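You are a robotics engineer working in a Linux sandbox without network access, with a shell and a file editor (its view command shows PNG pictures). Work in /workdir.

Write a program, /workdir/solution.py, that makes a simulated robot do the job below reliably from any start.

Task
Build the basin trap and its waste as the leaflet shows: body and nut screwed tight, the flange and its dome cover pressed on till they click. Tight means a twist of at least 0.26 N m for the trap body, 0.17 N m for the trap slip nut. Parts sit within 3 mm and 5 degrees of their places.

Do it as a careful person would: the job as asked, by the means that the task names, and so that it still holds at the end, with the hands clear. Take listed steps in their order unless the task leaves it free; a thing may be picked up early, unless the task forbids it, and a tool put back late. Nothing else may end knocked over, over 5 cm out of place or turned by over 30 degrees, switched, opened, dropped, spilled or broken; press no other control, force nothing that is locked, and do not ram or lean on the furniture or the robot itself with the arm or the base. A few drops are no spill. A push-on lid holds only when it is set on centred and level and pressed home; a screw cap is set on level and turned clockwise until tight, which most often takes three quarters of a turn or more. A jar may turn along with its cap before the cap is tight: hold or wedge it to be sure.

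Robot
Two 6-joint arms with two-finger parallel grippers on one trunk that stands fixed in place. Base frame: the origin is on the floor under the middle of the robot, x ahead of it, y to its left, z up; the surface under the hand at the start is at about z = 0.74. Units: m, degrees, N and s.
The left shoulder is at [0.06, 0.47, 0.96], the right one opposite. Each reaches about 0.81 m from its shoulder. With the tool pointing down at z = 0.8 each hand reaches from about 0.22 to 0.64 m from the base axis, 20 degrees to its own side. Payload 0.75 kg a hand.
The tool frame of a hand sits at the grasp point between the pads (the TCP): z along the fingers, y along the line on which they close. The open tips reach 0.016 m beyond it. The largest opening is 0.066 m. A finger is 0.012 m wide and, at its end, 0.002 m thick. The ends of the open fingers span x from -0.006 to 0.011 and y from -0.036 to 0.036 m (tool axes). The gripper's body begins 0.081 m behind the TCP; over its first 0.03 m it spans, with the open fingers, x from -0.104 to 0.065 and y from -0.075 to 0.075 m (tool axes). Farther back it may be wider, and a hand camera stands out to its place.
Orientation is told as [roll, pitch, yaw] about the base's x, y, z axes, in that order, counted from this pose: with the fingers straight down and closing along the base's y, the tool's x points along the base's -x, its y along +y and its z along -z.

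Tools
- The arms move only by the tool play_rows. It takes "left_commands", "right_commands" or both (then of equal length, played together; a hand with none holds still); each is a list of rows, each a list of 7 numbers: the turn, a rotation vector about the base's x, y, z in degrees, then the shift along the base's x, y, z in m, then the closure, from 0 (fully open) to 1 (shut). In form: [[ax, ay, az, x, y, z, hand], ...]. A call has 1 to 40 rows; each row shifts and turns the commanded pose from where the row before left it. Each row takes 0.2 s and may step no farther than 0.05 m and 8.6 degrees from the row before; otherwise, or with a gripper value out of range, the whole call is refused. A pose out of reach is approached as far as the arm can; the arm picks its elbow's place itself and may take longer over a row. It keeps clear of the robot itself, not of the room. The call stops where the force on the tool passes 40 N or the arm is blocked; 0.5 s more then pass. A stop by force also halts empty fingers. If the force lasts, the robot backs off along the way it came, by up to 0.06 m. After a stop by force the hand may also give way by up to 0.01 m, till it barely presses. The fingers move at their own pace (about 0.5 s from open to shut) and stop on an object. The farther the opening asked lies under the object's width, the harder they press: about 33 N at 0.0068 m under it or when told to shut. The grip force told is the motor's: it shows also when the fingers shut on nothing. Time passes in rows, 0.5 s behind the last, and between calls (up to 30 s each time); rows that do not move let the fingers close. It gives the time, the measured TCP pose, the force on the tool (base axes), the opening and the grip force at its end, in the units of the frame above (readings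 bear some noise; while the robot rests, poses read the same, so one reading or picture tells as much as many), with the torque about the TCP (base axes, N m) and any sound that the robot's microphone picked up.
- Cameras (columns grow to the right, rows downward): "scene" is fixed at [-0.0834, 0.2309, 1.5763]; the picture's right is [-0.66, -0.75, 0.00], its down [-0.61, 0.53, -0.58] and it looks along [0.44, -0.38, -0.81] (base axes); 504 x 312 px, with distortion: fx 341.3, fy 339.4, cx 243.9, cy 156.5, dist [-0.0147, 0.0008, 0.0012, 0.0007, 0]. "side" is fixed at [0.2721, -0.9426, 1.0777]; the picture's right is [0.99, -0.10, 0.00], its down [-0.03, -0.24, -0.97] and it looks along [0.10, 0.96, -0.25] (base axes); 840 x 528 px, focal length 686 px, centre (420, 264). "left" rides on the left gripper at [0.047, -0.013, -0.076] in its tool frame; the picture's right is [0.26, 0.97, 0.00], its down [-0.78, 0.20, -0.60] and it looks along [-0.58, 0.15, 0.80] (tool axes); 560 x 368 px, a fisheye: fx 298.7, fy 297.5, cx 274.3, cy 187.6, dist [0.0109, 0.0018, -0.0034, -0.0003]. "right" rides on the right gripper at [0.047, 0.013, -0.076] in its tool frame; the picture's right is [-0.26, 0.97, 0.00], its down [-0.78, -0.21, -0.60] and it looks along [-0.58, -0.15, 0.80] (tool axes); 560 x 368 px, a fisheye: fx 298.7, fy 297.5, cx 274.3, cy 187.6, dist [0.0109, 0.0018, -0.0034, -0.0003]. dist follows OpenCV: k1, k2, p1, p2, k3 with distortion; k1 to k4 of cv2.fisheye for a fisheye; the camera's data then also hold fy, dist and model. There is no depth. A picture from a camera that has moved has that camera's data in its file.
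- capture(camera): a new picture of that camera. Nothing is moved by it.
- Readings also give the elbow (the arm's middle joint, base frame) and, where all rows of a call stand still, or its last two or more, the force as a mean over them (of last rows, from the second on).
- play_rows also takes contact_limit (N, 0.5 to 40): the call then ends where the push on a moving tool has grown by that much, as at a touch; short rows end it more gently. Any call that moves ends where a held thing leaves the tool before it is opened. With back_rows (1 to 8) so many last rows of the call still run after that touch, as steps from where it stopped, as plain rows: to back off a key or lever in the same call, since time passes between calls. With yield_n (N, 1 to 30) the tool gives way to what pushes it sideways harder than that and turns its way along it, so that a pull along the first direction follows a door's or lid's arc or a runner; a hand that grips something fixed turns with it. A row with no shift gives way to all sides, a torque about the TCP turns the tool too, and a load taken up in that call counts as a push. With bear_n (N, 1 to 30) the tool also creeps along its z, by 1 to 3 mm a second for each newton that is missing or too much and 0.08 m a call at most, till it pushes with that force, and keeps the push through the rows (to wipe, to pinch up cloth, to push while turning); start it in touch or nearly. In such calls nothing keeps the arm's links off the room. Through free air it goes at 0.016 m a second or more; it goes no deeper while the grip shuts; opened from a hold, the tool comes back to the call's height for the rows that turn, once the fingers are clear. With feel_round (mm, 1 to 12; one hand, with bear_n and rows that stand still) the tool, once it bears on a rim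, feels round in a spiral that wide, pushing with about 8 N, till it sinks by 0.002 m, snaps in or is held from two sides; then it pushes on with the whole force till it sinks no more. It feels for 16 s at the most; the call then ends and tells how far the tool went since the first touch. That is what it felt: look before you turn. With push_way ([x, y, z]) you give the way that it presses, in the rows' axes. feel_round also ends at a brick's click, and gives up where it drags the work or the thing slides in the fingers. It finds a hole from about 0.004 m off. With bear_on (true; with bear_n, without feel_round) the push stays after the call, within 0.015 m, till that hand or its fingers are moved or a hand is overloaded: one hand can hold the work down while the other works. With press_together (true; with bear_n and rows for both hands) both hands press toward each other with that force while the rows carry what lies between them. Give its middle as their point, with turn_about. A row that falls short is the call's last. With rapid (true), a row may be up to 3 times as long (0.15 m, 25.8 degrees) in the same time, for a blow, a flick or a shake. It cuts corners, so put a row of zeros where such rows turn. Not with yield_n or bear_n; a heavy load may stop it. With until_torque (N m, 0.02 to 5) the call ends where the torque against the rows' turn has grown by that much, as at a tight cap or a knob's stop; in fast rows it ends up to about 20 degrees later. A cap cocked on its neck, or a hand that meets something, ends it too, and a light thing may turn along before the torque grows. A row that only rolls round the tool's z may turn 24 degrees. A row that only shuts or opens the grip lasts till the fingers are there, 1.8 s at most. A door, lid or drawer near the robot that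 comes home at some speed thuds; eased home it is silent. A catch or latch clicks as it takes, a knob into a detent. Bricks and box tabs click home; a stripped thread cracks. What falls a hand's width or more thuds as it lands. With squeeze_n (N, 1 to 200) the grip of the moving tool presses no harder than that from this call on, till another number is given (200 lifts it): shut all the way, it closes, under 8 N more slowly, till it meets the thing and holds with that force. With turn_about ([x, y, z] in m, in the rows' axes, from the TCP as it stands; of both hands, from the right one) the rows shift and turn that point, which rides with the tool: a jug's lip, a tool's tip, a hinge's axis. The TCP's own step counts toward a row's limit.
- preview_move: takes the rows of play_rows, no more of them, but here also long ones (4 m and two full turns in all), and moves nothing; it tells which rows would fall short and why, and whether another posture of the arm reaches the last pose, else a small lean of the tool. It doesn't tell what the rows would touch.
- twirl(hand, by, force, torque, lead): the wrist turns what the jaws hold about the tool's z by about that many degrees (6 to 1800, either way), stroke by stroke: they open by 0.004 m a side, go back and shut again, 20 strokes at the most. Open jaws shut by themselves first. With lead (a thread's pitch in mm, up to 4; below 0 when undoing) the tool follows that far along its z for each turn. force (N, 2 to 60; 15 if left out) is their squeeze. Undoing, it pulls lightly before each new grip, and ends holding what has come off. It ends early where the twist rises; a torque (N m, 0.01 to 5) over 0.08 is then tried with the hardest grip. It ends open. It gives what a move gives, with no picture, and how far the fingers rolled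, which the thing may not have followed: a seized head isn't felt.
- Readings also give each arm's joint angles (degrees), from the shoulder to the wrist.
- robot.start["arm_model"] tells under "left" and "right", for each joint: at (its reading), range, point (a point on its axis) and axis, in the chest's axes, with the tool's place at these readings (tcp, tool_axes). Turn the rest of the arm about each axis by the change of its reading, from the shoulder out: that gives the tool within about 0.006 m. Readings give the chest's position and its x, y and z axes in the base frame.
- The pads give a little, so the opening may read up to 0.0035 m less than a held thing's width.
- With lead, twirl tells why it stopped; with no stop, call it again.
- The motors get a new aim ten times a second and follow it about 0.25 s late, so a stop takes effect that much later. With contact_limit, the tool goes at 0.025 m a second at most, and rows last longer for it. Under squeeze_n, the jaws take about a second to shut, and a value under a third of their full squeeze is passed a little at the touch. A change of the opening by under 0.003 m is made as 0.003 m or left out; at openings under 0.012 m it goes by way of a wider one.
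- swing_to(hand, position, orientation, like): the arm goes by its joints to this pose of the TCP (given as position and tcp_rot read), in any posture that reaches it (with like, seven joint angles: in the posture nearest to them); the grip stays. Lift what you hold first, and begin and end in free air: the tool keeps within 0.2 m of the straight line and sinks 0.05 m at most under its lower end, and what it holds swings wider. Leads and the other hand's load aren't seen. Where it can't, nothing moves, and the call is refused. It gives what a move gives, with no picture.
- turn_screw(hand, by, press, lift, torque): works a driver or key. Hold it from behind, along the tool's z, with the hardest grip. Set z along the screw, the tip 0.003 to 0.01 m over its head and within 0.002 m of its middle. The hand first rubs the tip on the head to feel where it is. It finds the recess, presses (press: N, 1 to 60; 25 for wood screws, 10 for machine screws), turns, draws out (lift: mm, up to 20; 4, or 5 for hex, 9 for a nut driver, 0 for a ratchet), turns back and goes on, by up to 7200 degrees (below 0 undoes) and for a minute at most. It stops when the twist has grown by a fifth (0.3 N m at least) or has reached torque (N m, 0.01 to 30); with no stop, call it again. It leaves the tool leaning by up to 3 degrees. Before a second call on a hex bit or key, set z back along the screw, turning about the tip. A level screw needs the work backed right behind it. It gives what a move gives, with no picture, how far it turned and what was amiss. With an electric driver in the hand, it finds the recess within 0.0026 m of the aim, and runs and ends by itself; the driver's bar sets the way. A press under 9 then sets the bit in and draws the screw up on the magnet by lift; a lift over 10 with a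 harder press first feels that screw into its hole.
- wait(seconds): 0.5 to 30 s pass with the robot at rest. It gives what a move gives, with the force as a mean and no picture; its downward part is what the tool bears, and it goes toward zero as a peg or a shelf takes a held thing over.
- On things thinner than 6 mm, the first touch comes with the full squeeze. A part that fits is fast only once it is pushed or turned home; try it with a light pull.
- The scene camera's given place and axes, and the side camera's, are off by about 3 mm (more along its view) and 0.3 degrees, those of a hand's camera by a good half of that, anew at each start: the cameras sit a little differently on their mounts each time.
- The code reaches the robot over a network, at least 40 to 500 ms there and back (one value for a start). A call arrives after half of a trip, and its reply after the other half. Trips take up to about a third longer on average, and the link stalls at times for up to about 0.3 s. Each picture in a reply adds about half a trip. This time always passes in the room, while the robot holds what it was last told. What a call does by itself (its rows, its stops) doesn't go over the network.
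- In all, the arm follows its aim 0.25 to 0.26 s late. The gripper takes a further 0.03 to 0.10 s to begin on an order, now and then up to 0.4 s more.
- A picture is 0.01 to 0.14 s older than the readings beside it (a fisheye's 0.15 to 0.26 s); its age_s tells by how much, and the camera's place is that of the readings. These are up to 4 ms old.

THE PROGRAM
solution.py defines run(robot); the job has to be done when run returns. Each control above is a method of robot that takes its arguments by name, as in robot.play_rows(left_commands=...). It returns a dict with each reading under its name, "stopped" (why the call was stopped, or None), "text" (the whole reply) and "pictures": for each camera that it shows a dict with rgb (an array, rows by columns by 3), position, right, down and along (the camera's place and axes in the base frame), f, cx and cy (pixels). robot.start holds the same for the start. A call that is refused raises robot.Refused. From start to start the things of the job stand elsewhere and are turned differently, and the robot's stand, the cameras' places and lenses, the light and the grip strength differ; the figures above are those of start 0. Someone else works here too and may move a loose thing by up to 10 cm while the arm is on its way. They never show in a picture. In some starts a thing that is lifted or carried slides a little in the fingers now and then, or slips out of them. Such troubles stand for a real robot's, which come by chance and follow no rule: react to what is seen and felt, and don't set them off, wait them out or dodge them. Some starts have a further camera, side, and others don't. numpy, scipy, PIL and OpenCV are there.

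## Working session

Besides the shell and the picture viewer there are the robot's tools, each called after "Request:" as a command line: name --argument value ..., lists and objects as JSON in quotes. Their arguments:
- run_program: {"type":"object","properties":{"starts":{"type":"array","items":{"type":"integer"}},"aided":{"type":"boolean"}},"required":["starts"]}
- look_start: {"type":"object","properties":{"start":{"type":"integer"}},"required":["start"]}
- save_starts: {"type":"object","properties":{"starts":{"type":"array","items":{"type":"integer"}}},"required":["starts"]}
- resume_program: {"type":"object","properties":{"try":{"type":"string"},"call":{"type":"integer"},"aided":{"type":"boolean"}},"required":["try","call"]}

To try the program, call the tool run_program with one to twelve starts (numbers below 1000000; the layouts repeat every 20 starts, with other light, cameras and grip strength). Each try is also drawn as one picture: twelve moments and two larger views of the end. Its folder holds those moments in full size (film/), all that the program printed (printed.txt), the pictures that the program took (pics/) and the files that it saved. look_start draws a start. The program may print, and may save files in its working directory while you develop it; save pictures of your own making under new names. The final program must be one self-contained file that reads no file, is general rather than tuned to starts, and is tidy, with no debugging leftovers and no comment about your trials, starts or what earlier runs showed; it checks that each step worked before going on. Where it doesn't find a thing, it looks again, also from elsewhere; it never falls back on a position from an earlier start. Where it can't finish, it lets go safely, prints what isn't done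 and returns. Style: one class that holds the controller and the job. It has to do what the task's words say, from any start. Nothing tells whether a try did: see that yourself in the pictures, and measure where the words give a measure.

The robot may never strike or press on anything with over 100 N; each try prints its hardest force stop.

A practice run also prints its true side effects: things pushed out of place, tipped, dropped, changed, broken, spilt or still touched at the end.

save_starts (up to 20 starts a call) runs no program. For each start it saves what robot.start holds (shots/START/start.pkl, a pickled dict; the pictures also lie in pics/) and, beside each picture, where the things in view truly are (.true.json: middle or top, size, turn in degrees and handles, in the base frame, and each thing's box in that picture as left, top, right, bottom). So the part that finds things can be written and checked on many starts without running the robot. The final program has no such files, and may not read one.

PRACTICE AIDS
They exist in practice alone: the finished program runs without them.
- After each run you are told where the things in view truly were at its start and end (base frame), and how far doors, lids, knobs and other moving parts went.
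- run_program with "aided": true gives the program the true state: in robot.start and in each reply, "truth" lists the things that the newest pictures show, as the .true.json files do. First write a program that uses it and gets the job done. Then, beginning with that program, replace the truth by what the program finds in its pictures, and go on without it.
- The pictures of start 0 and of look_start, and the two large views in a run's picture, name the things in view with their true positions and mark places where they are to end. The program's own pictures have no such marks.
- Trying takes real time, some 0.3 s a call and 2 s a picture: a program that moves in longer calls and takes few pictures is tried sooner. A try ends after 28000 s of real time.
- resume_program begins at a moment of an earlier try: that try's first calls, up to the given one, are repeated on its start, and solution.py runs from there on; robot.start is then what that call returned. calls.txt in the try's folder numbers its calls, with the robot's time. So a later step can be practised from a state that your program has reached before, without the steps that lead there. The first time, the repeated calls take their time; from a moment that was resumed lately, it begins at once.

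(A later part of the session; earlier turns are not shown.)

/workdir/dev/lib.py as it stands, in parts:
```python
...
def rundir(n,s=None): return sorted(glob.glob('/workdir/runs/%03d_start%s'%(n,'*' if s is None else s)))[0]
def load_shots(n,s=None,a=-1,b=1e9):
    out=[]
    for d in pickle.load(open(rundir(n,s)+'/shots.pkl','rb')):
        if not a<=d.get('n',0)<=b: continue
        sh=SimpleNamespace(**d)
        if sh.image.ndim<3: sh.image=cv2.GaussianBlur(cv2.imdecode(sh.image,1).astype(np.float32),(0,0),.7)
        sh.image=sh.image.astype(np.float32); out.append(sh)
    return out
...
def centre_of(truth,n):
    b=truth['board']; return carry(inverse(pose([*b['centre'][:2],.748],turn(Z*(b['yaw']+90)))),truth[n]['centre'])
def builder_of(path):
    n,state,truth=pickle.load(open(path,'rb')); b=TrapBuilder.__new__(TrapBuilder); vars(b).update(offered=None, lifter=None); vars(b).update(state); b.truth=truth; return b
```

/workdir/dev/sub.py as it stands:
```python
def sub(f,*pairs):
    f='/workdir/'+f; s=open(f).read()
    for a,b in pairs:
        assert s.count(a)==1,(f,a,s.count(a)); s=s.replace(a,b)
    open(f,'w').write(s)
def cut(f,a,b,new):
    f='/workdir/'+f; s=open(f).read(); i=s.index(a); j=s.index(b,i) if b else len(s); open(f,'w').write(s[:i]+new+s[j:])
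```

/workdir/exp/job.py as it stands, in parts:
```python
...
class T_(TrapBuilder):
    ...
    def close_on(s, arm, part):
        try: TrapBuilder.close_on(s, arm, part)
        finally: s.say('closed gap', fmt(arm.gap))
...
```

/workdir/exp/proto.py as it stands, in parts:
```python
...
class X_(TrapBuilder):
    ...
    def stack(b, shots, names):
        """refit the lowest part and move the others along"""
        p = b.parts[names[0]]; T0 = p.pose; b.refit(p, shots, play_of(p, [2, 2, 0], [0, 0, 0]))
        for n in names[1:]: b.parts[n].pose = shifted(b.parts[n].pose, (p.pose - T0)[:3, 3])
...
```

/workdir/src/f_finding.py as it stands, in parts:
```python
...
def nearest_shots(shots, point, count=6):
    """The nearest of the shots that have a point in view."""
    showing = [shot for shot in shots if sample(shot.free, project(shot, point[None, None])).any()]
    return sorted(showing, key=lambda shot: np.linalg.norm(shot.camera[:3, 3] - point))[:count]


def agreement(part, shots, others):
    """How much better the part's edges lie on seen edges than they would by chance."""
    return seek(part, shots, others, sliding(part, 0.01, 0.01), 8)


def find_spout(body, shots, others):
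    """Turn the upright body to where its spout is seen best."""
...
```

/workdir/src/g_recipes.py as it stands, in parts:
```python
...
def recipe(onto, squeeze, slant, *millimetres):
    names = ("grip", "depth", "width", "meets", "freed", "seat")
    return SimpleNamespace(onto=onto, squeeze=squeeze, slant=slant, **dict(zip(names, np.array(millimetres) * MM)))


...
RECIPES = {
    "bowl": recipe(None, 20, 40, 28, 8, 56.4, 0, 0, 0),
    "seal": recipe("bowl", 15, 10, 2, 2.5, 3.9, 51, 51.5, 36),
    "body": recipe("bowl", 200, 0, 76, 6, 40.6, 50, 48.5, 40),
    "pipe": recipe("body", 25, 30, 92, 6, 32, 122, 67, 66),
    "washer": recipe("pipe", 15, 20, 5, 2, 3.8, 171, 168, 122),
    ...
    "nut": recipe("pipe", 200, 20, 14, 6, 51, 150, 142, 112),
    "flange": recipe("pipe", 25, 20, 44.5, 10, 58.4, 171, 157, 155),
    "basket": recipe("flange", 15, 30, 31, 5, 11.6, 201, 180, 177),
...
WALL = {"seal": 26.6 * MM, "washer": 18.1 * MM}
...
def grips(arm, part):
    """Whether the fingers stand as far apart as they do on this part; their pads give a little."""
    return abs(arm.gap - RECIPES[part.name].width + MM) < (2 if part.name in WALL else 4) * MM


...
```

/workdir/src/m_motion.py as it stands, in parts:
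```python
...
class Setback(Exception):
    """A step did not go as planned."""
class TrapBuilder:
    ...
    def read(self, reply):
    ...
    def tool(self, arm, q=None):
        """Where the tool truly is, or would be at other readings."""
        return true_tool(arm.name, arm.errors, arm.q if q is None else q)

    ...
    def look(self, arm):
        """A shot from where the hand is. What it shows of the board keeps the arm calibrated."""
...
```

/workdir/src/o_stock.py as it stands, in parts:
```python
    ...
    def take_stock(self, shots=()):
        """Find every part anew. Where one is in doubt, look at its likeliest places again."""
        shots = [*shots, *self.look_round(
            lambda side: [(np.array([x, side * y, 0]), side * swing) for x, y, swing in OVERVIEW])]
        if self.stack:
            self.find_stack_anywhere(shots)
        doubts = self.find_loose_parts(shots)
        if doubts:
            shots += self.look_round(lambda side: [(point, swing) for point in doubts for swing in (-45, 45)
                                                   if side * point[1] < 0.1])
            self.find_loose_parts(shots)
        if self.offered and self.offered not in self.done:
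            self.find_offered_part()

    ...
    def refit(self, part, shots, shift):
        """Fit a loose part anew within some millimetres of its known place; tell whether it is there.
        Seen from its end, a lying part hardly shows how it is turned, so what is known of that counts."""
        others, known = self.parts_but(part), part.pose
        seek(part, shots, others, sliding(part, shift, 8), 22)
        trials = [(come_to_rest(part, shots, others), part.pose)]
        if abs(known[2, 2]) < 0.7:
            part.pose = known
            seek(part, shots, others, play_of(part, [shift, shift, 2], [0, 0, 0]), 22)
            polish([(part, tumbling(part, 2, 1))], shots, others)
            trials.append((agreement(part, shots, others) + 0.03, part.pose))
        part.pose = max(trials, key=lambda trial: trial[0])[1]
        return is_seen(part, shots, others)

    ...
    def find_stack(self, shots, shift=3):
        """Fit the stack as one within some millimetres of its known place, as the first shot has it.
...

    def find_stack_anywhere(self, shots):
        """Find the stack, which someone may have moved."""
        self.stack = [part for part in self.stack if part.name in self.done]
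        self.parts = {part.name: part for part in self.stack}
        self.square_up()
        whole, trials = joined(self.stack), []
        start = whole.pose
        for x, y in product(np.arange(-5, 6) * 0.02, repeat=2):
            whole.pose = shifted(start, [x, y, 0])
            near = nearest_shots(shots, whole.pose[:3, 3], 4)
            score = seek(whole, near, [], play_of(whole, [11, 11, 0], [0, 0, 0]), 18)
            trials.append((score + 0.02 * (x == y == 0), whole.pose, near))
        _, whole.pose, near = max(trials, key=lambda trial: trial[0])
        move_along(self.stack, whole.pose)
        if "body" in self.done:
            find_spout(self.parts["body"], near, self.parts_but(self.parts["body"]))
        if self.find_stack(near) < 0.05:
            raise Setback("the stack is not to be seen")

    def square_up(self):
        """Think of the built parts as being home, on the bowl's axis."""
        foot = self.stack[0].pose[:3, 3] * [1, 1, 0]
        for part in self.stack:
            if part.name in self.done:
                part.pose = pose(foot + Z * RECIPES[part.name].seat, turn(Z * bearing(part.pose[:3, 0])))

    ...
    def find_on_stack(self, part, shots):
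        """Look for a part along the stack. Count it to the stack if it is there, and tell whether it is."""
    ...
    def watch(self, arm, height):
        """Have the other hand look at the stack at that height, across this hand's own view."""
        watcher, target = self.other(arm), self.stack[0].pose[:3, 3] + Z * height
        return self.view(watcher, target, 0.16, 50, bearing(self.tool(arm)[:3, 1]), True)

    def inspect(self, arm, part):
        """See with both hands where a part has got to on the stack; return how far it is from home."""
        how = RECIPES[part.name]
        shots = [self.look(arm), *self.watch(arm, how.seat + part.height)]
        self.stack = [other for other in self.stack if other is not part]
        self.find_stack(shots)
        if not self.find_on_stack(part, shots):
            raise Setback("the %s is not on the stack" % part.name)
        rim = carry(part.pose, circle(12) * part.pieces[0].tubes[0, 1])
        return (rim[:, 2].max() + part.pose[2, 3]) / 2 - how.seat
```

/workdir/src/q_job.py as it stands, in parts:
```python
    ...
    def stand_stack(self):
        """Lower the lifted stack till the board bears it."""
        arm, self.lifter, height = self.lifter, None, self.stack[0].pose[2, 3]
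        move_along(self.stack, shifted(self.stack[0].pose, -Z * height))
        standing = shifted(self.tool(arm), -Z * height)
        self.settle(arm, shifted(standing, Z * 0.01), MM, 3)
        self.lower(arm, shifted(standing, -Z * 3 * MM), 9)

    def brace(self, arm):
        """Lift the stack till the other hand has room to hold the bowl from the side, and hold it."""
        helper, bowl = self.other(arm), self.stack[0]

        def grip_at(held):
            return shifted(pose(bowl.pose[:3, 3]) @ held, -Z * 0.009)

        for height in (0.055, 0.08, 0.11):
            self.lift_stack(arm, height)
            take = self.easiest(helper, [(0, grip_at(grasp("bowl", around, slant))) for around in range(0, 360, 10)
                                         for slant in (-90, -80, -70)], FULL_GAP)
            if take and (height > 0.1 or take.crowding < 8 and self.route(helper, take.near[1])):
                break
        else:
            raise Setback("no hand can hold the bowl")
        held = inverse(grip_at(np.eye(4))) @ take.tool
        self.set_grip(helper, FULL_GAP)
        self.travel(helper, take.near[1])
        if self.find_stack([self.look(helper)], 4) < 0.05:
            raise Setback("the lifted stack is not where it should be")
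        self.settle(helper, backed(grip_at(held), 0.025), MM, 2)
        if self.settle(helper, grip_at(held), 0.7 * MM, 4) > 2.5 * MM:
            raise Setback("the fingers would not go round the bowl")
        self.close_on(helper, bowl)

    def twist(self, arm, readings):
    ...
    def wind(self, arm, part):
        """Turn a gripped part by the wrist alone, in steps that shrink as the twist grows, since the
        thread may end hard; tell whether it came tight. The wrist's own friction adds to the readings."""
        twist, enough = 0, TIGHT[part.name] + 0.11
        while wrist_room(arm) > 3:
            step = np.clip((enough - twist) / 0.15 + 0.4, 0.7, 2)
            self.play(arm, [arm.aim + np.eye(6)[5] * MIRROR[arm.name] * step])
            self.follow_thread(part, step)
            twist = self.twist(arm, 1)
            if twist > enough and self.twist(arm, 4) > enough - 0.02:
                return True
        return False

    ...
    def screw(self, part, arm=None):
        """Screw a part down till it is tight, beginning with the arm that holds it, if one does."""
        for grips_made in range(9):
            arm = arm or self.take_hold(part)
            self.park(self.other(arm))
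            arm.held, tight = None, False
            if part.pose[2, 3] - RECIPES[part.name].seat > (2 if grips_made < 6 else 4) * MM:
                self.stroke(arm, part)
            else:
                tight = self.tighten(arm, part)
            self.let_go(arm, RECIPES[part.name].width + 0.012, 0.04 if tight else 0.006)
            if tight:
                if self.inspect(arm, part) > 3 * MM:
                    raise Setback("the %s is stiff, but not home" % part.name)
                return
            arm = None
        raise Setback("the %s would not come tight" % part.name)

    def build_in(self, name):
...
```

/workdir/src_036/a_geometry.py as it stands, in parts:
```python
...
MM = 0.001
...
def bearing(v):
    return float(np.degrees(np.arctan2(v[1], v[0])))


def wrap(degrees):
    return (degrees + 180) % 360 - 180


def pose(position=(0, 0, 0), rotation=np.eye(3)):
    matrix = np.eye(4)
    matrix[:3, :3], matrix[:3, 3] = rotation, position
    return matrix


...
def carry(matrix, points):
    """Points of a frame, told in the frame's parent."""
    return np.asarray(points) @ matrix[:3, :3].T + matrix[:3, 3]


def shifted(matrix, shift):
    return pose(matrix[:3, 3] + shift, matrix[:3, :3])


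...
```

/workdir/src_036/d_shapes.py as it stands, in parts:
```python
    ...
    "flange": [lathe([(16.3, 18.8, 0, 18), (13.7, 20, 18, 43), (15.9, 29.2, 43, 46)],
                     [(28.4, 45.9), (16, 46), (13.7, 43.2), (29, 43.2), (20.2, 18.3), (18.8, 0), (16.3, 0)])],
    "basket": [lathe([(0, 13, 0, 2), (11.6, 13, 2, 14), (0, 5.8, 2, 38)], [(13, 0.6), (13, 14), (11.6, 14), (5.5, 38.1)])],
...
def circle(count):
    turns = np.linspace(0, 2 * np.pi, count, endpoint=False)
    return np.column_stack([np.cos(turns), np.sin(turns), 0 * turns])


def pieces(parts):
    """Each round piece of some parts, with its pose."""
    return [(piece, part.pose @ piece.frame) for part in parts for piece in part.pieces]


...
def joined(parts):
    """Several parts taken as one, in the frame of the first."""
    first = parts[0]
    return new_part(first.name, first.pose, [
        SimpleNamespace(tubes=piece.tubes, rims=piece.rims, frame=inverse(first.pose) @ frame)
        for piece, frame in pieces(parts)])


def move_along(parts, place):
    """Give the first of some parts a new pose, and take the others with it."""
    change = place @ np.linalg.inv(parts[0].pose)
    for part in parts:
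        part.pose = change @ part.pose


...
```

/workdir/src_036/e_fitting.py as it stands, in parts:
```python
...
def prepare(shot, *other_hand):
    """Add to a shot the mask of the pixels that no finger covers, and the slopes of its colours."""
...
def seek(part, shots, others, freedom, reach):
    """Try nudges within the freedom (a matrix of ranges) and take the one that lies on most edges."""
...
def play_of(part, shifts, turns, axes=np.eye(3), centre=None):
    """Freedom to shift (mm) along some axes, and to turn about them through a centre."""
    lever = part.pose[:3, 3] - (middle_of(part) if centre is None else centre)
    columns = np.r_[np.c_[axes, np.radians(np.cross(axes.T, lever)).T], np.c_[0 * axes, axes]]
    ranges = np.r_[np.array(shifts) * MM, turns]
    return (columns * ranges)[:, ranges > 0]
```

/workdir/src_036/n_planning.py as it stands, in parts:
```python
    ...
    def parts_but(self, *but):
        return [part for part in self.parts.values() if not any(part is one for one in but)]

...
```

View /workdir/v/a.png

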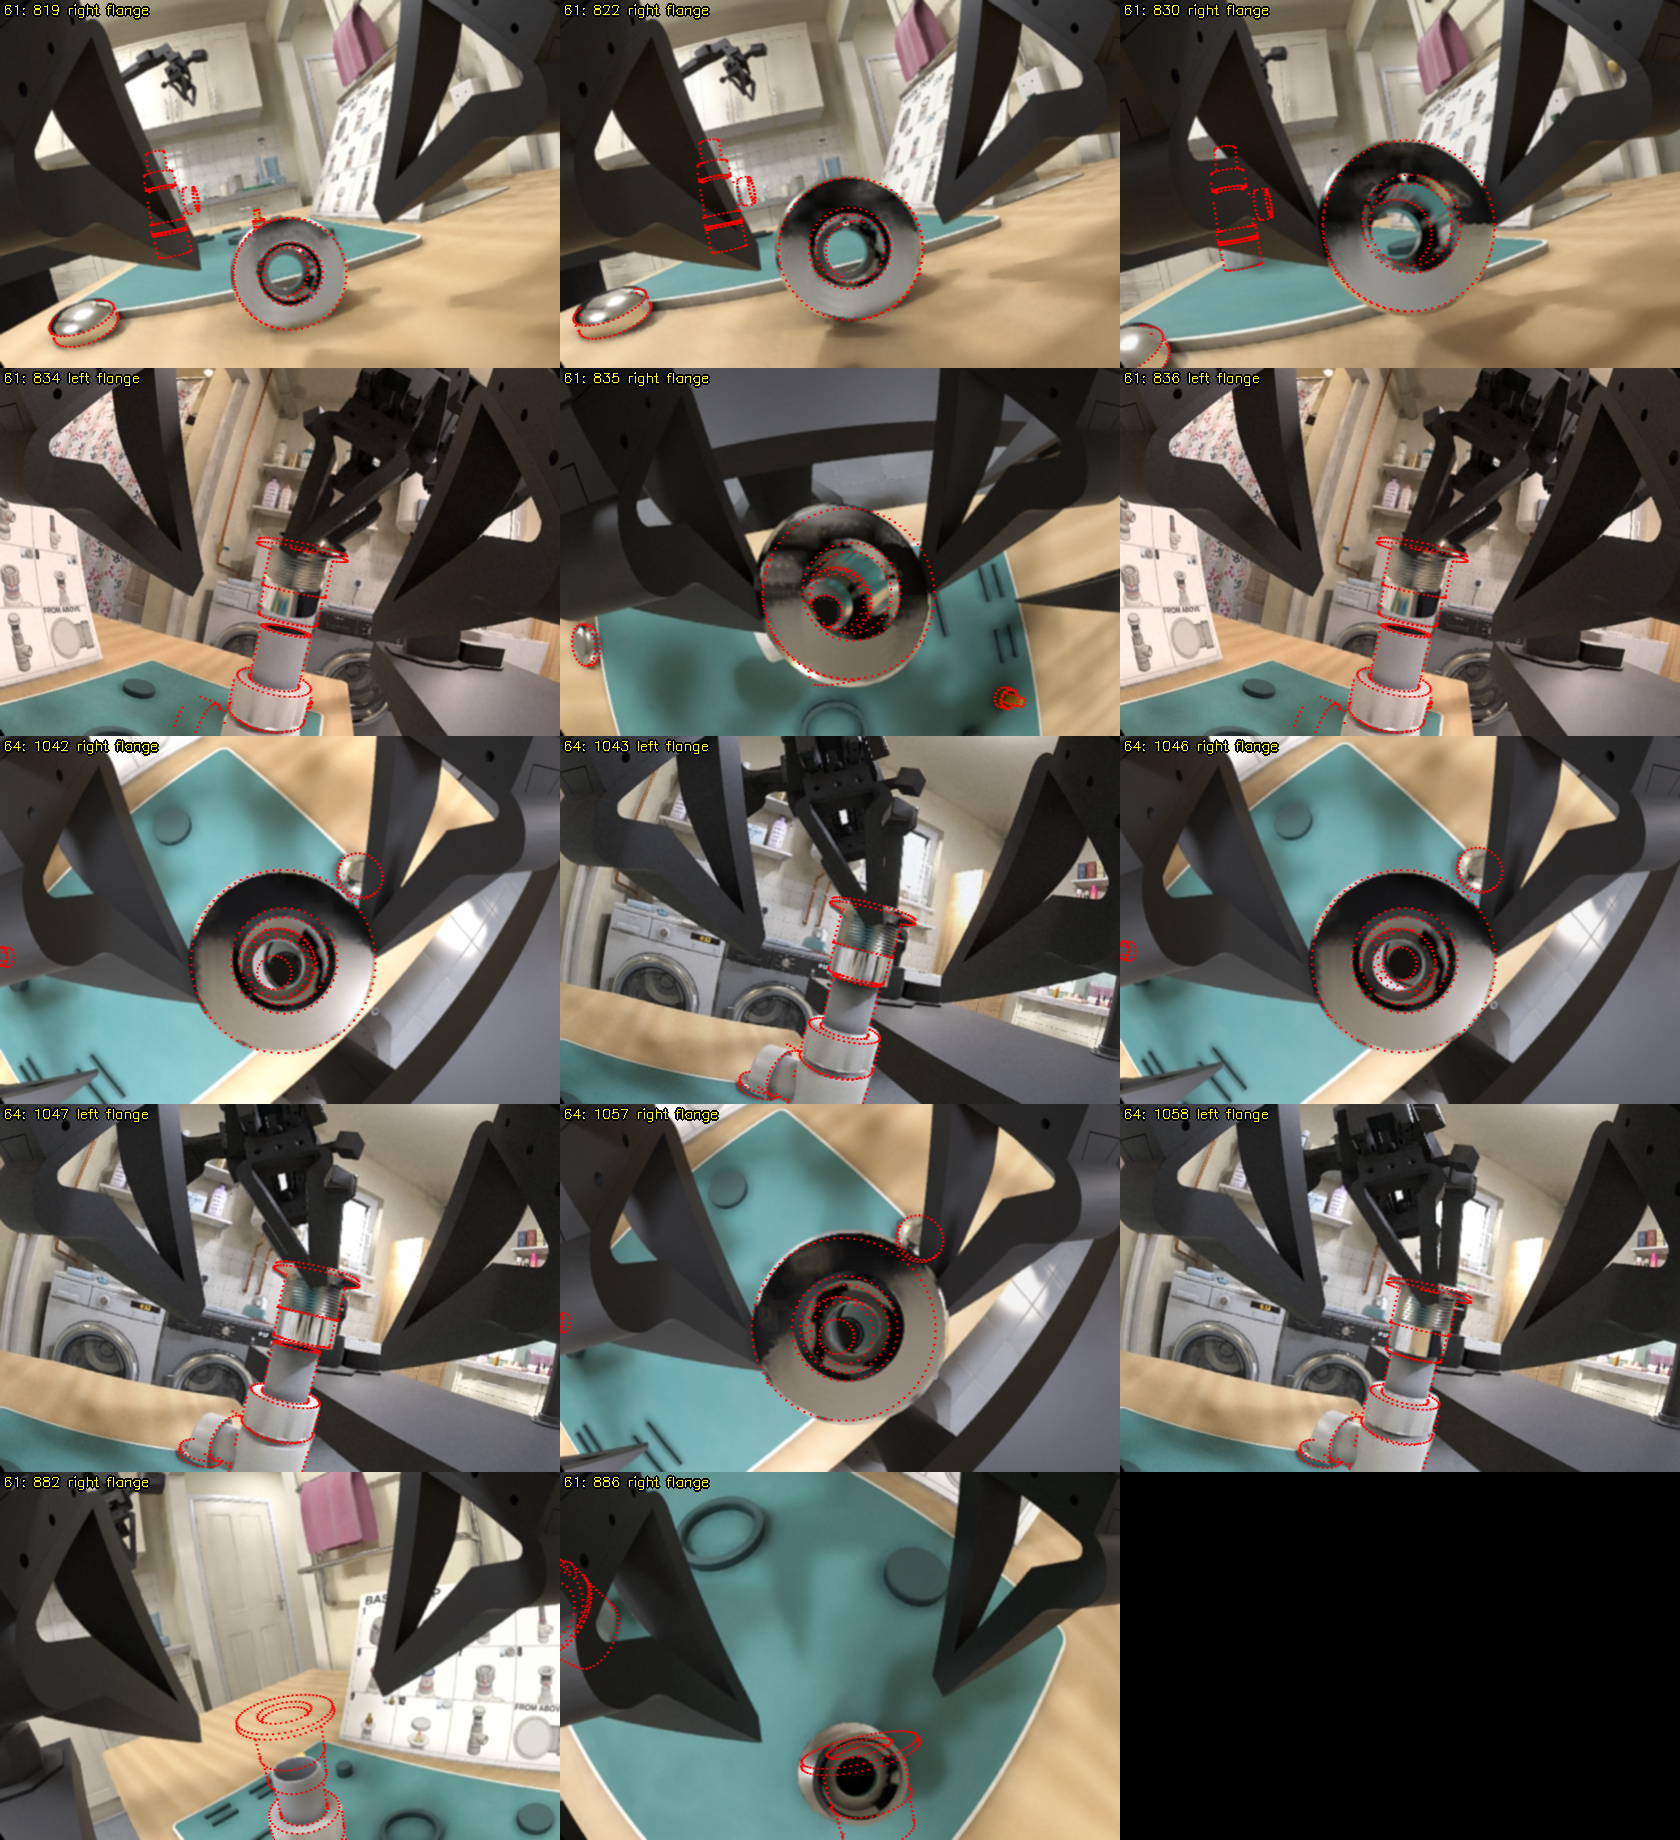

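```bash
cd /workdir && cat > /tmp/e.py <<'E'
exec(open('/workdir/dev/sub.py').read())
sub('src/g_recipes.py',('44.5, 10, 58.4','44.5, 7.5, 58.4'),
('''    """Whether the fingers stand as far apart as they do on this part; their pads give a little."""
    return abs(arm.gap - RECIPES[part.name].width + MM) < (2 if part.name in WALL else 4) * MM
''','''    """Whether the fingers stand as far apart as they do on this part; they and their pads give."""
    width = RECIPES[part.name].width
    return 0.88 * width - 2.5 * MM < arm.gap < width + (1 if part.name in WALL else 3) * MM
'''))
sub('src/d_shapes.py',("(13.7, 43.2), (29, 43.2), (20.2, 18.3)","(13.7, 43.2), (29, 43.2), (13.7, 18), (20.2, 18.3)"))
sub('src/o_stock.py',("agreement(part, shots, others) + 0.03, part.pose","agreement(part, shots, others) + 0.07, part.pose"))
cut('src/o_stock.py','    def find_stack_anywhere','    def square_up','''    def search_stack(self, shots, steps, pitch):
        """Find the stack and its spout within so many steps of its known place, or raise a setback."""
        whole, trials = joined(self.stack), []
        start, body = whole.pose, self.parts.get("body")
        for x, y in product(np.arange(-steps, steps + 1) * pitch, repeat=2):
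            whole.pose = shifted(start, [x, y, 0])
            near = shots if len(shots) < 4 else nearest_shots(shots, whole.pose[:3, 3], 4)
            score = seek(whole, near, [], play_of(whole, [0.55 * pitch / MM] * 2 + [0], [0, 0, 0]), 18)
            trials.append((score + 0.02 * (x == y == 0), whole.pose, near))
        _, whole.pose, near = max(trials, key=lambda trial: trial[0])
        move_along(self.stack, whole.pose)
        if any(part is body for part in self.stack):
            find_spout(body, near, self.parts_but(body))
        if self.find_stack(near) < 0.05:
            raise Setback("the stack is not to be seen")

''')
sub('src/o_stock.py',('''        if self.stack:
            self.find_stack_anywhere(shots)
''','''        if self.stack:
            self.stack = [part for part in self.stack if part.name in self.done]
            self.parts = {part.name: part for part in self.stack}
            self.square_up()
            self.search_stack(shots, 5, 0.02)
'''))
sub('src/q_job.py',('''        arm, self.lifter, height = self.lifter, None, self.stack[0].pose[2, 3]
        move_along(self.stack, shifted(self.stack[0].pose, -Z * height))
        standing = shifted(self.tool(arm), -Z * height)
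''','''        arm, self.lifter, place = self.lifter, None, self.stack[0].pose
        standing = shifted(self.tool(arm), -Z * place[2, 3])
        move_along(self.stack, pose(carry(standing, Z * 0.01) * [1, 1, 0], place[:3, :3]))
'''),
('''        if self.find_stack([self.look(helper)], 4) < 0.05:''','''        if self.find_stack([self.look(helper)], 4) < 0.02:'''),
("        self.close_on(helper, bowl)\n","        self.close_on(helper, bowl)\n"),
("TIGHT[part.name] + 0.11","TIGHT[part.name] + 0.15"),
('''            if tight:
                if self.inspect(arm, part) > 3 * MM:
                    raise Setback("the %s is stiff, but not home" % part.name)
                return
''','''            if tight:
                shots = [self.look(arm), *self.watch(arm, part.pose[2, 3] + part.height)]
                self.search_stack(shots, 2, 0.008)
                if self.height_over_seat(part, shots) > 3 * MM:
                    raise Setback("the %s is stiff, but not home" % part.name)
                return
'''))
cut('src/o_stock.py','    def inspect(self',None,'''    def height_over_seat(self, part, shots):
        """How far a part on the stack is from home, its lean counted in."""
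        if not self.find_on_stack(part, shots):
            raise Setback("the %s is not on the stack" % part.name)
        rim = carry(part.pose, circle(12) * part.pieces[0].tubes[0, 1])
        return (rim[:, 2].max() + part.pose[2, 3]) / 2 - RECIPES[part.name].seat

    def inspect(self, arm, part):
        """See with both hands where a part has got to on the stack; return how far it is from home."""
        shots = [self.look(arm), *self.watch(arm, RECIPES[part.name].seat + part.height)]
        self.stack = [other for other in self.stack if other is not part]
        self.find_stack(shots)
        return self.height_over_seat(part, shots)
''')
sub('src/g_recipes.py',('recipe(None, 20, 40,','recipe(None, 200, 40,'))
E
python /tmp/e.py; cat > /tmp/t.py <<'E'
exec(open('/workdir/dev/lib.py').read())
import re
for s in (61,64,48,49,55,43,52,46):
    txt=open(rundir(41,s)+'/printed.txt').read(); cks=[(int(m[2]),m[1]) for m in re.finditer(r'checkpoint (hold\d+) call (\d+)',txt)]
    for m in re.finditer(r'\[(\d+) \d+s\] tighten (\w+) (\d+)',txt):
        n=int(m[1]); sh=load_shots(41,s,n+1,n+10)[:2]
        if len(sh)<2 or sh[1].hand==sh[0].hand: continue
        b=builder_of(rundir(41,s)+'/ck_%s.pkl'%[c for k,c in cks if k<n][-1]); part=b.stack[-1]
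        prepare(sh[0]); prepare(sh[1],sh[0].tool,sh[0].gap)
        tip=carry(sh[0].tool,Z*0.05); b.step=part.name; part.pose[2,3]=RECIPES[part.name].seat
        move_along(b.stack,pose(tip*[1,1,0],b.stack[0].pose[:3,:3])); t=centre_of(sh[1].truth,'bowl'); t0=time.process_time()
        try: b.search_stack(sh,2,.008); r=b.height_over_seat(part,sh)*1e3
        except Setback as e: r=str(e)
        yaw=sh[1].truth['body']['yaw']-sh[1].truth['board']['yaw']-90
        print(s,n,part.name,'miss',(b.stack[0].pose[:3,3]-t)[:2]*1e3,'spout %.0f'%wrap(bearing(b.parts['body'].pose[:3,0])-yaw),'proud',r if isinstance(r,str) else round(r,1),'%.1fs'%(time.process_time()-t0))
E
python /tmp/t.py
```

```text
61 415 body miss [-0.39  0.83] spout -0 proud -0.0 1.6s
61 808 nut miss [0.11 0.86] spout 1 proud 0.5 2.7s
64 531 body miss [ 0.85 -0.21] spout -0 proud -0.2 2.3s
64 977 nut miss [-0.27  0.22] spout -1 proud 0.3 3.6s
48 572 body miss [-0.75  1.88] spout 10 proud 0.2 2.6s
48 813 body miss [-0.33 -1.18] spout 0 proud -0.1 2.2s
48 1316 nut miss [ 0.43 -0.05] spout 0 proud 0.5 3.3s
48 1478 nut miss [ 0.56 -0.03] spout -0 proud 0.6 3.5s
49 461 body miss [0.18 0.65] spout 0 proud 0.2 2.5s
49 630 body miss [0.33 0.47] spout -1 proud -0.0 2.5s
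49 1093 nut miss [1.35 0.67] spout -1 proud 0.0 3.2s
55 485 body miss [ 0.86 -0.94] spout 0 proud -0.1 2.5s
55 652 body miss [ 0.7 -0.6] spout 0 proud 0.0 2.3s
55 825 body miss [ 0.88 -0.92] spout -14 proud -0.1 2.2s
55 1431 nut miss [ 0.91 -0.46] spout 0 proud 1.0 2.8s
43 587 body miss [0.41 0.75] spout -1 proud 0.0 2.0s
43 1068 nut miss [-0.17  0.4 ] spout 1 proud 0.5 2.9s
52 480 body miss [1.03 0.82] spout 0 proud 0.2 2.2s
52 863 nut miss [ 0.   -0.13] spout 0 proud 0.8 3.2s
46 458 body miss [-2.45  1.52] spout 1 proud -0.2 2.2s
46 887 nut miss [ 0.14 -0.03] spout -0 proud 0.5 3.1s
46 1048 nut miss [-0.25  0.5 ] spout 0 proud 0.2 3.2s
```

```bash
cd /workdir && for s in 55 43 46; do echo == $s; grep -h "doubts\|stock dome\|SETBACK" runs/041_start$s/printed.txt | cut -c1-150; done
```

```text
== 55
[50 132s] doubts [] found 10
[50 132s] stock dome at [-132.4, -196.5, -0.0] tilt 0.0  | true mid [-132.0, -196.0, 7.0] tilt 0 z [0.0, 15.0]
[493 859s] SETBACK the body is stiff, but not home ['work', 'work', 'carry_on', 'build_in', 'build_in', 'screw']
[527 957s] doubts [[170.2, -119.2, 6.5]] found 9
[532 988s] doubts [[200.4, 45.9, 33.0], [119.8, -265.3, 6.7]] found 9
[658 1182s] SETBACK the body is not on the stack ['work', 'carry_on', 'build_in', 'build_in', 'screw', 'inspect', 'inspect']
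[691 1276s] doubts [[199.4, -19.0, 36.7], [-170.3, -50.9, 20.2], [122.8, 259.3, 7.2]] found 9
[713 1359s] doubts [[189.1, -102.6, 37.1]] found 10
[719 1400s] stock dome at [-131.8, -196.5, -0.0] tilt 0.0  | true mid [-132.0, -196.0, 7.0] tilt 0 z [0.0, 15.0]
[980 1849s] SETBACK the washer is not on the stack ['work', 'carry_on', 'build_in', 'build_in', 'seat', 'inspect', 'inspect']
[1012 1936s] doubts [[-105.7, -29.2, 3.5], [163.5, -139.8, 7.1]] found 9
[1027 1995s] doubts [[-137.4, -197.4, 7.5]] found 9
[1558 2864s] SETBACK the dome is not to be seen ['work', 'work', 'carry_on', 'build_in', 'build_in']
[1590 2950s] doubts [[150.4, -239.4, 7.5]] found 9
[1595 2972s] doubts [[87.2, -462.9, -0.5]] found 9
[1595 2972s] SETBACK the dome is not to be seen ['work', 'work', 'carry_on', 'build_in', 'build_in']
[1619 3037s] doubts [[-23.8, 271.1, 7.1]] found 9
[1625 3061s] doubts [[163.9, -107.5, 7.1]] found 9
[1625 3061s] SETBACK the dome is not to be seen ['work', 'work', 'carry_on', 'build_in', 'build_in']
[1649 3127s] doubts [[-22.2, 266.4, 7.5]] found 9
[1654 3152s] doubts [[74.8, -465.9, -0.5]] found 9
[1654 3152s] SETBACK the dome is not to be seen ['work', 'work', 'carry_on', 'build_in', 'build_in']
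    if s.setbacks > MAX_SETBACKS: raise KeyboardInterrupt('too many setbacks')
== 43
[50 141s] doubts [] found 10
[50 141s] stock dome at [-75.1, -274.2, -2.1] tilt 13.3  | true mid [-75.0, -276.0, 5.0] tilt 14 z [-9.0, 20.0]
[62 189s] SETBACK the arm was stopped: stopped in row 5 (left hand): the held thing left the tool; the commanded pose is now the measured one ['build_
[91 278s] doubts [] found 10
[91 278s] stock dome at [-74.8, -274.4, -2.0] tilt 13.4  | true mid [-75.0, -276.0, 5.0] tilt 14 z [-9.0, 20.0]
[334 852s] SETBACK the lifted stack is not where it should be ['build_in', 'build_in', 'screw', 'tighten', 'tighten', 'brace', 'brace']
[371 958s] doubts [[-72.0, 194.0, 8.5], [173.0, -43.4, 19.5]] found 9
[385 1021s] doubts [[-37.7, -474.4, 33.0], [-78.6, -270.8, 7.5]] found 10
[391 1062s] stock dome at [-78.6, -270.8, -0.0] tilt 0.0  | true mid [-75.0, -276.0, 5.0] tilt 13 z [-9.0, 20.0]
[747 1659s] SETBACK the nut is not where it was ['work', 'carry_on', 'build_in', 'build_in', 'mount', 'fetch', 'pick']
[776 1742s] doubts [] found 10
[776 1742s] stock dome at [-74.6, -274.2, -2.1] tilt 13.4  | true mid [-75.0, -276.0, 5.0] tilt 13 z [-9.0, 20.0]
[1158 2421s] SETBACK the basket cannot be brought to its place as it is held ['work', 'carry_on', 'build_in', 'build_in', 'mount', 'bring', 'bring']
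[1199 2525s] doubts [[179.5, 113.9, 4.3]] found 10
[1204 2552s] doubts [[-68.0, -282.3, 4.5]] found 9
[1253 2649s] SETBACK the dome is not to be seen ['work', 'work', 'carry_on', 'build_in', 'build_in']
[1285 2739s] doubts [] found 10
[1285 2739s] stock dome at [-74.8, -274.6, -2.5] tilt 12.3  | true mid [-75.0, -276.0, 5.0] tilt 13 z [-9.0, 20.0]
== 46
[50 135s] doubts [] found 10
[50 135s] stock dome at [-81.1, -242.7, 0.0] tilt 0.0  | true mid [-82.0, -242.0, 7.0] tilt 0 z [0.0, 15.0]
[895 1650s] SETBACK the nut is not on the stack ['work', 'carry_on', 'build_in', 'build_in', 'screw', 'inspect', 'inspect']
[929 1750s] doubts [[29.4, -164.8, 25.7], [-172.7, 21.4, 17.5]] found 10
[943 1804s] doubts [[-82.3, -241.3, 12.0], [89.9, 263.1, 7.1]] found 9
[1178 2230s] SETBACK the dome is not to be seen ['work', 'work', 'carry_on', 'build_in', 'build_in']
[1210 2316s] doubts [] found 10
[1210 2316s] stock dome at [-80.7, -242.4, -0.0] tilt 0.0  | true mid [-81.0, -241.0, 7.0] tilt 0 z [0.0, 15.0]
```

```bash
cd /workdir && ls && wc -l src/*.py && cat build.py && cat exp/job.py && ls runs | tail -5
```

```text
build.py
dev
exp
pics
runs
shots
solution.py
src
src_036
start0
v
   176 src/a_geometry.py
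    73 src/b_pictures.py
    77 src/c_calibration.py
   200 src/d_shapes.py
    99 src/e_fitting.py
   230 src/f_finding.py
    75 src/g_recipes.py
   222 src/m_motion.py
   139 src/n_planning.py
   187 src/o_stock.py
   158 src/p_handling.py
   335 src/q_job.py
     4 src/z_run.py
  1975 total
"""python build.py [exp.py [checkpoint.pkl]] -> solution.py"""
import sys,glob,base64,zlib
src=''.join(open(f).read() for f in sorted(glob.glob('/workdir/src/*.py')) if len(sys.argv)==1 or 'z_run' not in f)
if len(sys.argv)>1:
    ck=repr(base64.b85encode(zlib.compress(open(sys.argv[2],'rb').read()))) if len(sys.argv)>2 else 'None'
    src+=open('/workdir/dev/harness.py').read()+'\nCHECKPOINT = '+ck+'\n'+open('/workdir/exp/proto.py').read()*('X_' in open(sys.argv[1]).read())+open(sys.argv[1]).read()
compile(src,'solution.py','exec'); open('/workdir/solution.py','w').write(src); print(len(src.split('\n')),'lines')
# traced full job
def fmt(v): return np.round(np.asarray(v) * 1e3, 1).tolist()
def where(p): return '%s at %s tilt %.1f' % (p.name, fmt(p.pose[:3, 3]), angle(p.pose[:3, 2], Z))
def truth_of(n):
    t = TRUTH.get(n)
    return ' | true mid %s tilt %s z %s' % (np.round(true_at(n) * 1e3).tolist(), t['tilt'], np.round((np.array(t['foot_top_z']) - .748) * 1e3).tolist()) if t and 'board' in TRUTH else ''
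_is_seen = is_seen
def is_seen(part, shots, others):
    r = _is_seen(part, shots, others); is_seen.last = (round(float(agreement(part, shots, others)), 3), bool(r)); return r
class T_(TrapBuilder):
    tag = ''
    def say(s, *a): print('[%d %.0fs]' % (s.robot.n, s.reply['time']), *a)
    def mark(s):
        sync()
        for sh in SHOTS[-2:]:
            if s.robot.n - sh['n'] < 3: sh['drawn'] = {n: p.pose.copy() for n, p in s.parts.items()}
    def snap(s, arm):
        sh = TrapBuilder.snap(s, arm); keep(sh, str(s.step), s.robot.png); sh.slim.update(n=s.robot.n, drawn={n: p.pose.copy() for n, p in s.parts.items()}); return sh
    def survey(s):
        r = TrapBuilder.survey(s); sync(); return r
    def take_stock(s, *a):
        TrapBuilder.take_stock(s, *a)
        for p in s.parts.values(): s.say('stock', where(p), truth_of(p.name))
        s.stock_call = s.robot.n
    def find_loose_parts(s, shots):
        s.quiet = True; r = TrapBuilder.find_loose_parts(s, shots); s.quiet = False; s.say('doubts', fmt(r), 'found', len(s.parts)); return r
    def build_in(s, name):
        s.tries = getattr(s, 'tries', 0) + 1; checkpoint(s, '%02d_%s' % (s.tries, name)); s.say('=== STEP', name); TrapBuilder.build_in(s, name)
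    def choose_site(s):
        r = TrapBuilder.choose_site(s); s.say('site', fmt(r), 'reach', s.reaches(r[None]).ravel(), 'in way', [p.name for p in s.in_the_way(r)]); return r
    def plan(s, part, places, *a):
        t = time.process_time(); r = TrapBuilder.plan(s, part, places, *a)
        s.say('plan', part.name, len(places), 'places ->', r and (r.arm.name, 'slant %.0f' % angle(r.grasp[:3, 2], -Z), 'lean %.0f' % angle(r.tool[:3, 2], -Z), 'cost %.0f' % r.cost, r.near[0].round().tolist()), 'cpu %.1f' % (time.process_time() - t)); return r
    def refit(s, part, shots, shift):
        T = part.pose; r = TrapBuilder.refit(s, part, shots, shift); s.mark()
        if not getattr(s, 'quiet', 0): s.say('refit', where(part), 'moved', fmt(step_between(T, part.pose)[:3]), is_seen.last, truth_of(part.name))
        return r
    def close_on(s, arm, part):
        try: TrapBuilder.close_on(s, arm, part)
        finally: s.say('closed gap', fmt(arm.gap))
    def check_hold(s, arm, shot):
        H = arm.hold; TrapBuilder.check_hold(s, arm, shot); s.mark(); d = step_between(H, arm.hold)
        s.say('hold', arm.held.name, 'change', fmt(d[:3]), d[3:].round(1), 'agree %.2f' % agreement(arm.held, [shot], []), 'gap', fmt(arm.gap))
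    def bring(s, arm, *a):
        r = TrapBuilder.bring(s, arm, *a); s.say('brought to', fmt(r[:3, 3]), 'q', arm.q.round()); return r
    def find_stack(s, shots, *a):
        T = s.stack[0].pose; r = TrapBuilder.find_stack(s, shots, *a); s.mark(); s.stack_note = 'stack moved %s agree %.2f' % (fmt((s.stack[0].pose - T)[:2, 3]), r); return r
    def sight(s, arm):
        TrapBuilder.sight(s, arm); s.mark(); p = arm.held; b = s.parts[RECIPES[s.step].onto]
        s.say('sight: off axis', fmt(p.pose[:2, 3] - s.on_axis(p.pose[2, 3])[:2]), 'z', fmt(p.pose[2, 3]), 'tilt', np.degrees(p.pose[:2, 2]).round(1), 'base tilt', np.degrees(b.pose[:2, 2]).round(1), s.stack_note)
    def settle(s, arm, goal, within=.0005, tries=5):
        n = s.robot.n; r = TrapBuilder.settle(s, arm, goal, within, tries)
        if within < .0008: s.say('  settled', fmt(step_between(goal, s.tool(arm))[:3]), 'in', s.robot.n - n)
        return r
    def lower(s, arm, goal, most, *a):
        n = s.robot.n; s.pushed = 0
        try: TrapBuilder.lower(s, arm, goal, most, *a)
        finally: s.say('  lowered: left', fmt(step_between(goal, s.tool(arm))[:3]), 'in', s.robot.n - n, 'push', s.pushed, 'F', s.reply[arm.name + '_ft_force'])
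    def steer(s, arm, path, free=True, push=np.zeros(3)):
        s.pushed = -push[2]; TrapBuilder.steer(s, arm, path, free, push)
        if hasattr(s, 'turning'): s.turning.append('%d:%.2f/%.1f/z%.1f' % (-push[2], s.reply[arm.name + '_torque'][2], abs(arm.aim[5] - arm.q[5]), s.tool(arm)[2, 3] * 1e3))
    def stroke(s, arm, part):
        s.turning = []; q = arm.q[5]
        try: return TrapBuilder.stroke(s, arm, part)
        finally: s.say('stroke', arm.name, 'q5 %.0f..%.0f' % (q, arm.q[5]), ' '.join(s.turning)); del s.turning
    def take_hold(s, part):
        checkpoint(s, 'hold%d' % s.robot.n); r = TrapBuilder.take_hold(s, part); s.mark(); s.say('regrip', where(part), s.stack_note, truth_of(part.name)); return r
    def lift_stack(s, arm, h):
        TrapBuilder.lift_stack(s, arm, h); s.say('lifted', where(s.stack[0]), 'gap', fmt(arm.gap))
    def brace(s, arm):
        TrapBuilder.brace(s, arm); h = s.other(arm); s.say('braced', h.name, h.q.round(), 'lean %.0f' % angle(s.tool(h)[:3, 2], -Z), s.stack_note, truth_of('bowl'), 'F', s.reply[arm.name + '_ft_force'], s.reply[h.name + '_ft_force'])
    def twist(s, arm, n):
        r = TrapBuilder.twist(s, arm, n); s.twists.append('%.0f:%.2f/%.1f%s' % (arm.q[5], r, abs(arm.aim[5] - arm.q[5]), '*' * (n > 1))); return r
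    def tighten(s, arm, part):
        s.twists = []
        try: return TrapBuilder.tighten(s, arm, part)
        finally: s.say('tighten', arm.name, len(s.twists), 'run %.2f' % np.median([float(t.split(':')[1].split('/')[0]) for t in s.twists] or [0]), ' '.join(s.twists[-24:]))
    def inspect(s, arm, part):
        try: r = TrapBuilder.inspect(s, arm, part)
        finally: s.mark(); s.say('inspect', where(part), is_seen.last, s.stack_note, truth_of(part.name))
        s.say('  proud', fmt(r)); return r
    def view(s, arm, *w):
        r = TrapBuilder.view(s, arm, *w)
        if not r: s.say('no viewpoint', arm.name, fmt(w[0]))
        return r
    def dip(s, arm, point, target, depth):
        n = s.robot.n; TrapBuilder.dip(s, arm, point, target, depth); s.say('  dipped in', s.robot.n - n, 'off', fmt(carry(s.tool(arm), point) - target), 'F', s.reply[arm.name + '_ft_force'])
    def route(s, arm, goal, detours=0):
        r = TrapBuilder.route(s, arm, goal, detours)
        if detours: s.say('DETOUR', arm.name, r is not None, arm.q.round(), goal.round())
        return r
    def swing(s, arm, q):
        a = arm.q; TrapBuilder.swing(s, arm, q)
        if s.leaflet is not None: s.say('swing', arm.name, a.round(), q.round(), 'off', (arm.q - q).round(1))
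    def work(s):
        s.setbacks = getattr(s, 'setbacks', -1) + 1
        if s.setbacks > MAX_SETBACKS: raise KeyboardInterrupt('too many setbacks')
        try:
            if s.resumed: s.resumed = False; return s.carry_on()
            s.from_work = 1; checkpoint(s, 'work%d' % s.setbacks); s.from_work = 0; return TrapBuilder.work(s)
        except Exception as e:
            if not isinstance(e, Setback): print('ERROR', traceback.format_exc()[-1500:])
            s.say('SETBACK', e, [f.name for f in traceback.extract_tb(e.__traceback__) if f.name not in ('steer', 'play')][-7:]); raise
MAX_SETBACKS = 6
def experiment(robot):
    b = builder(robot, T_); b.setbacks = -1; b.resumed = CHECKPOINT is not None and not getattr(b, 'from_work', 0); b.build(); b.say('finished', b.done)
    print(' ' * 2000); b.say('finished', len(b.done), 'setbacks', b.setbacks)
041_start49
041_start52
041_start55
041_start61
041_start64
```

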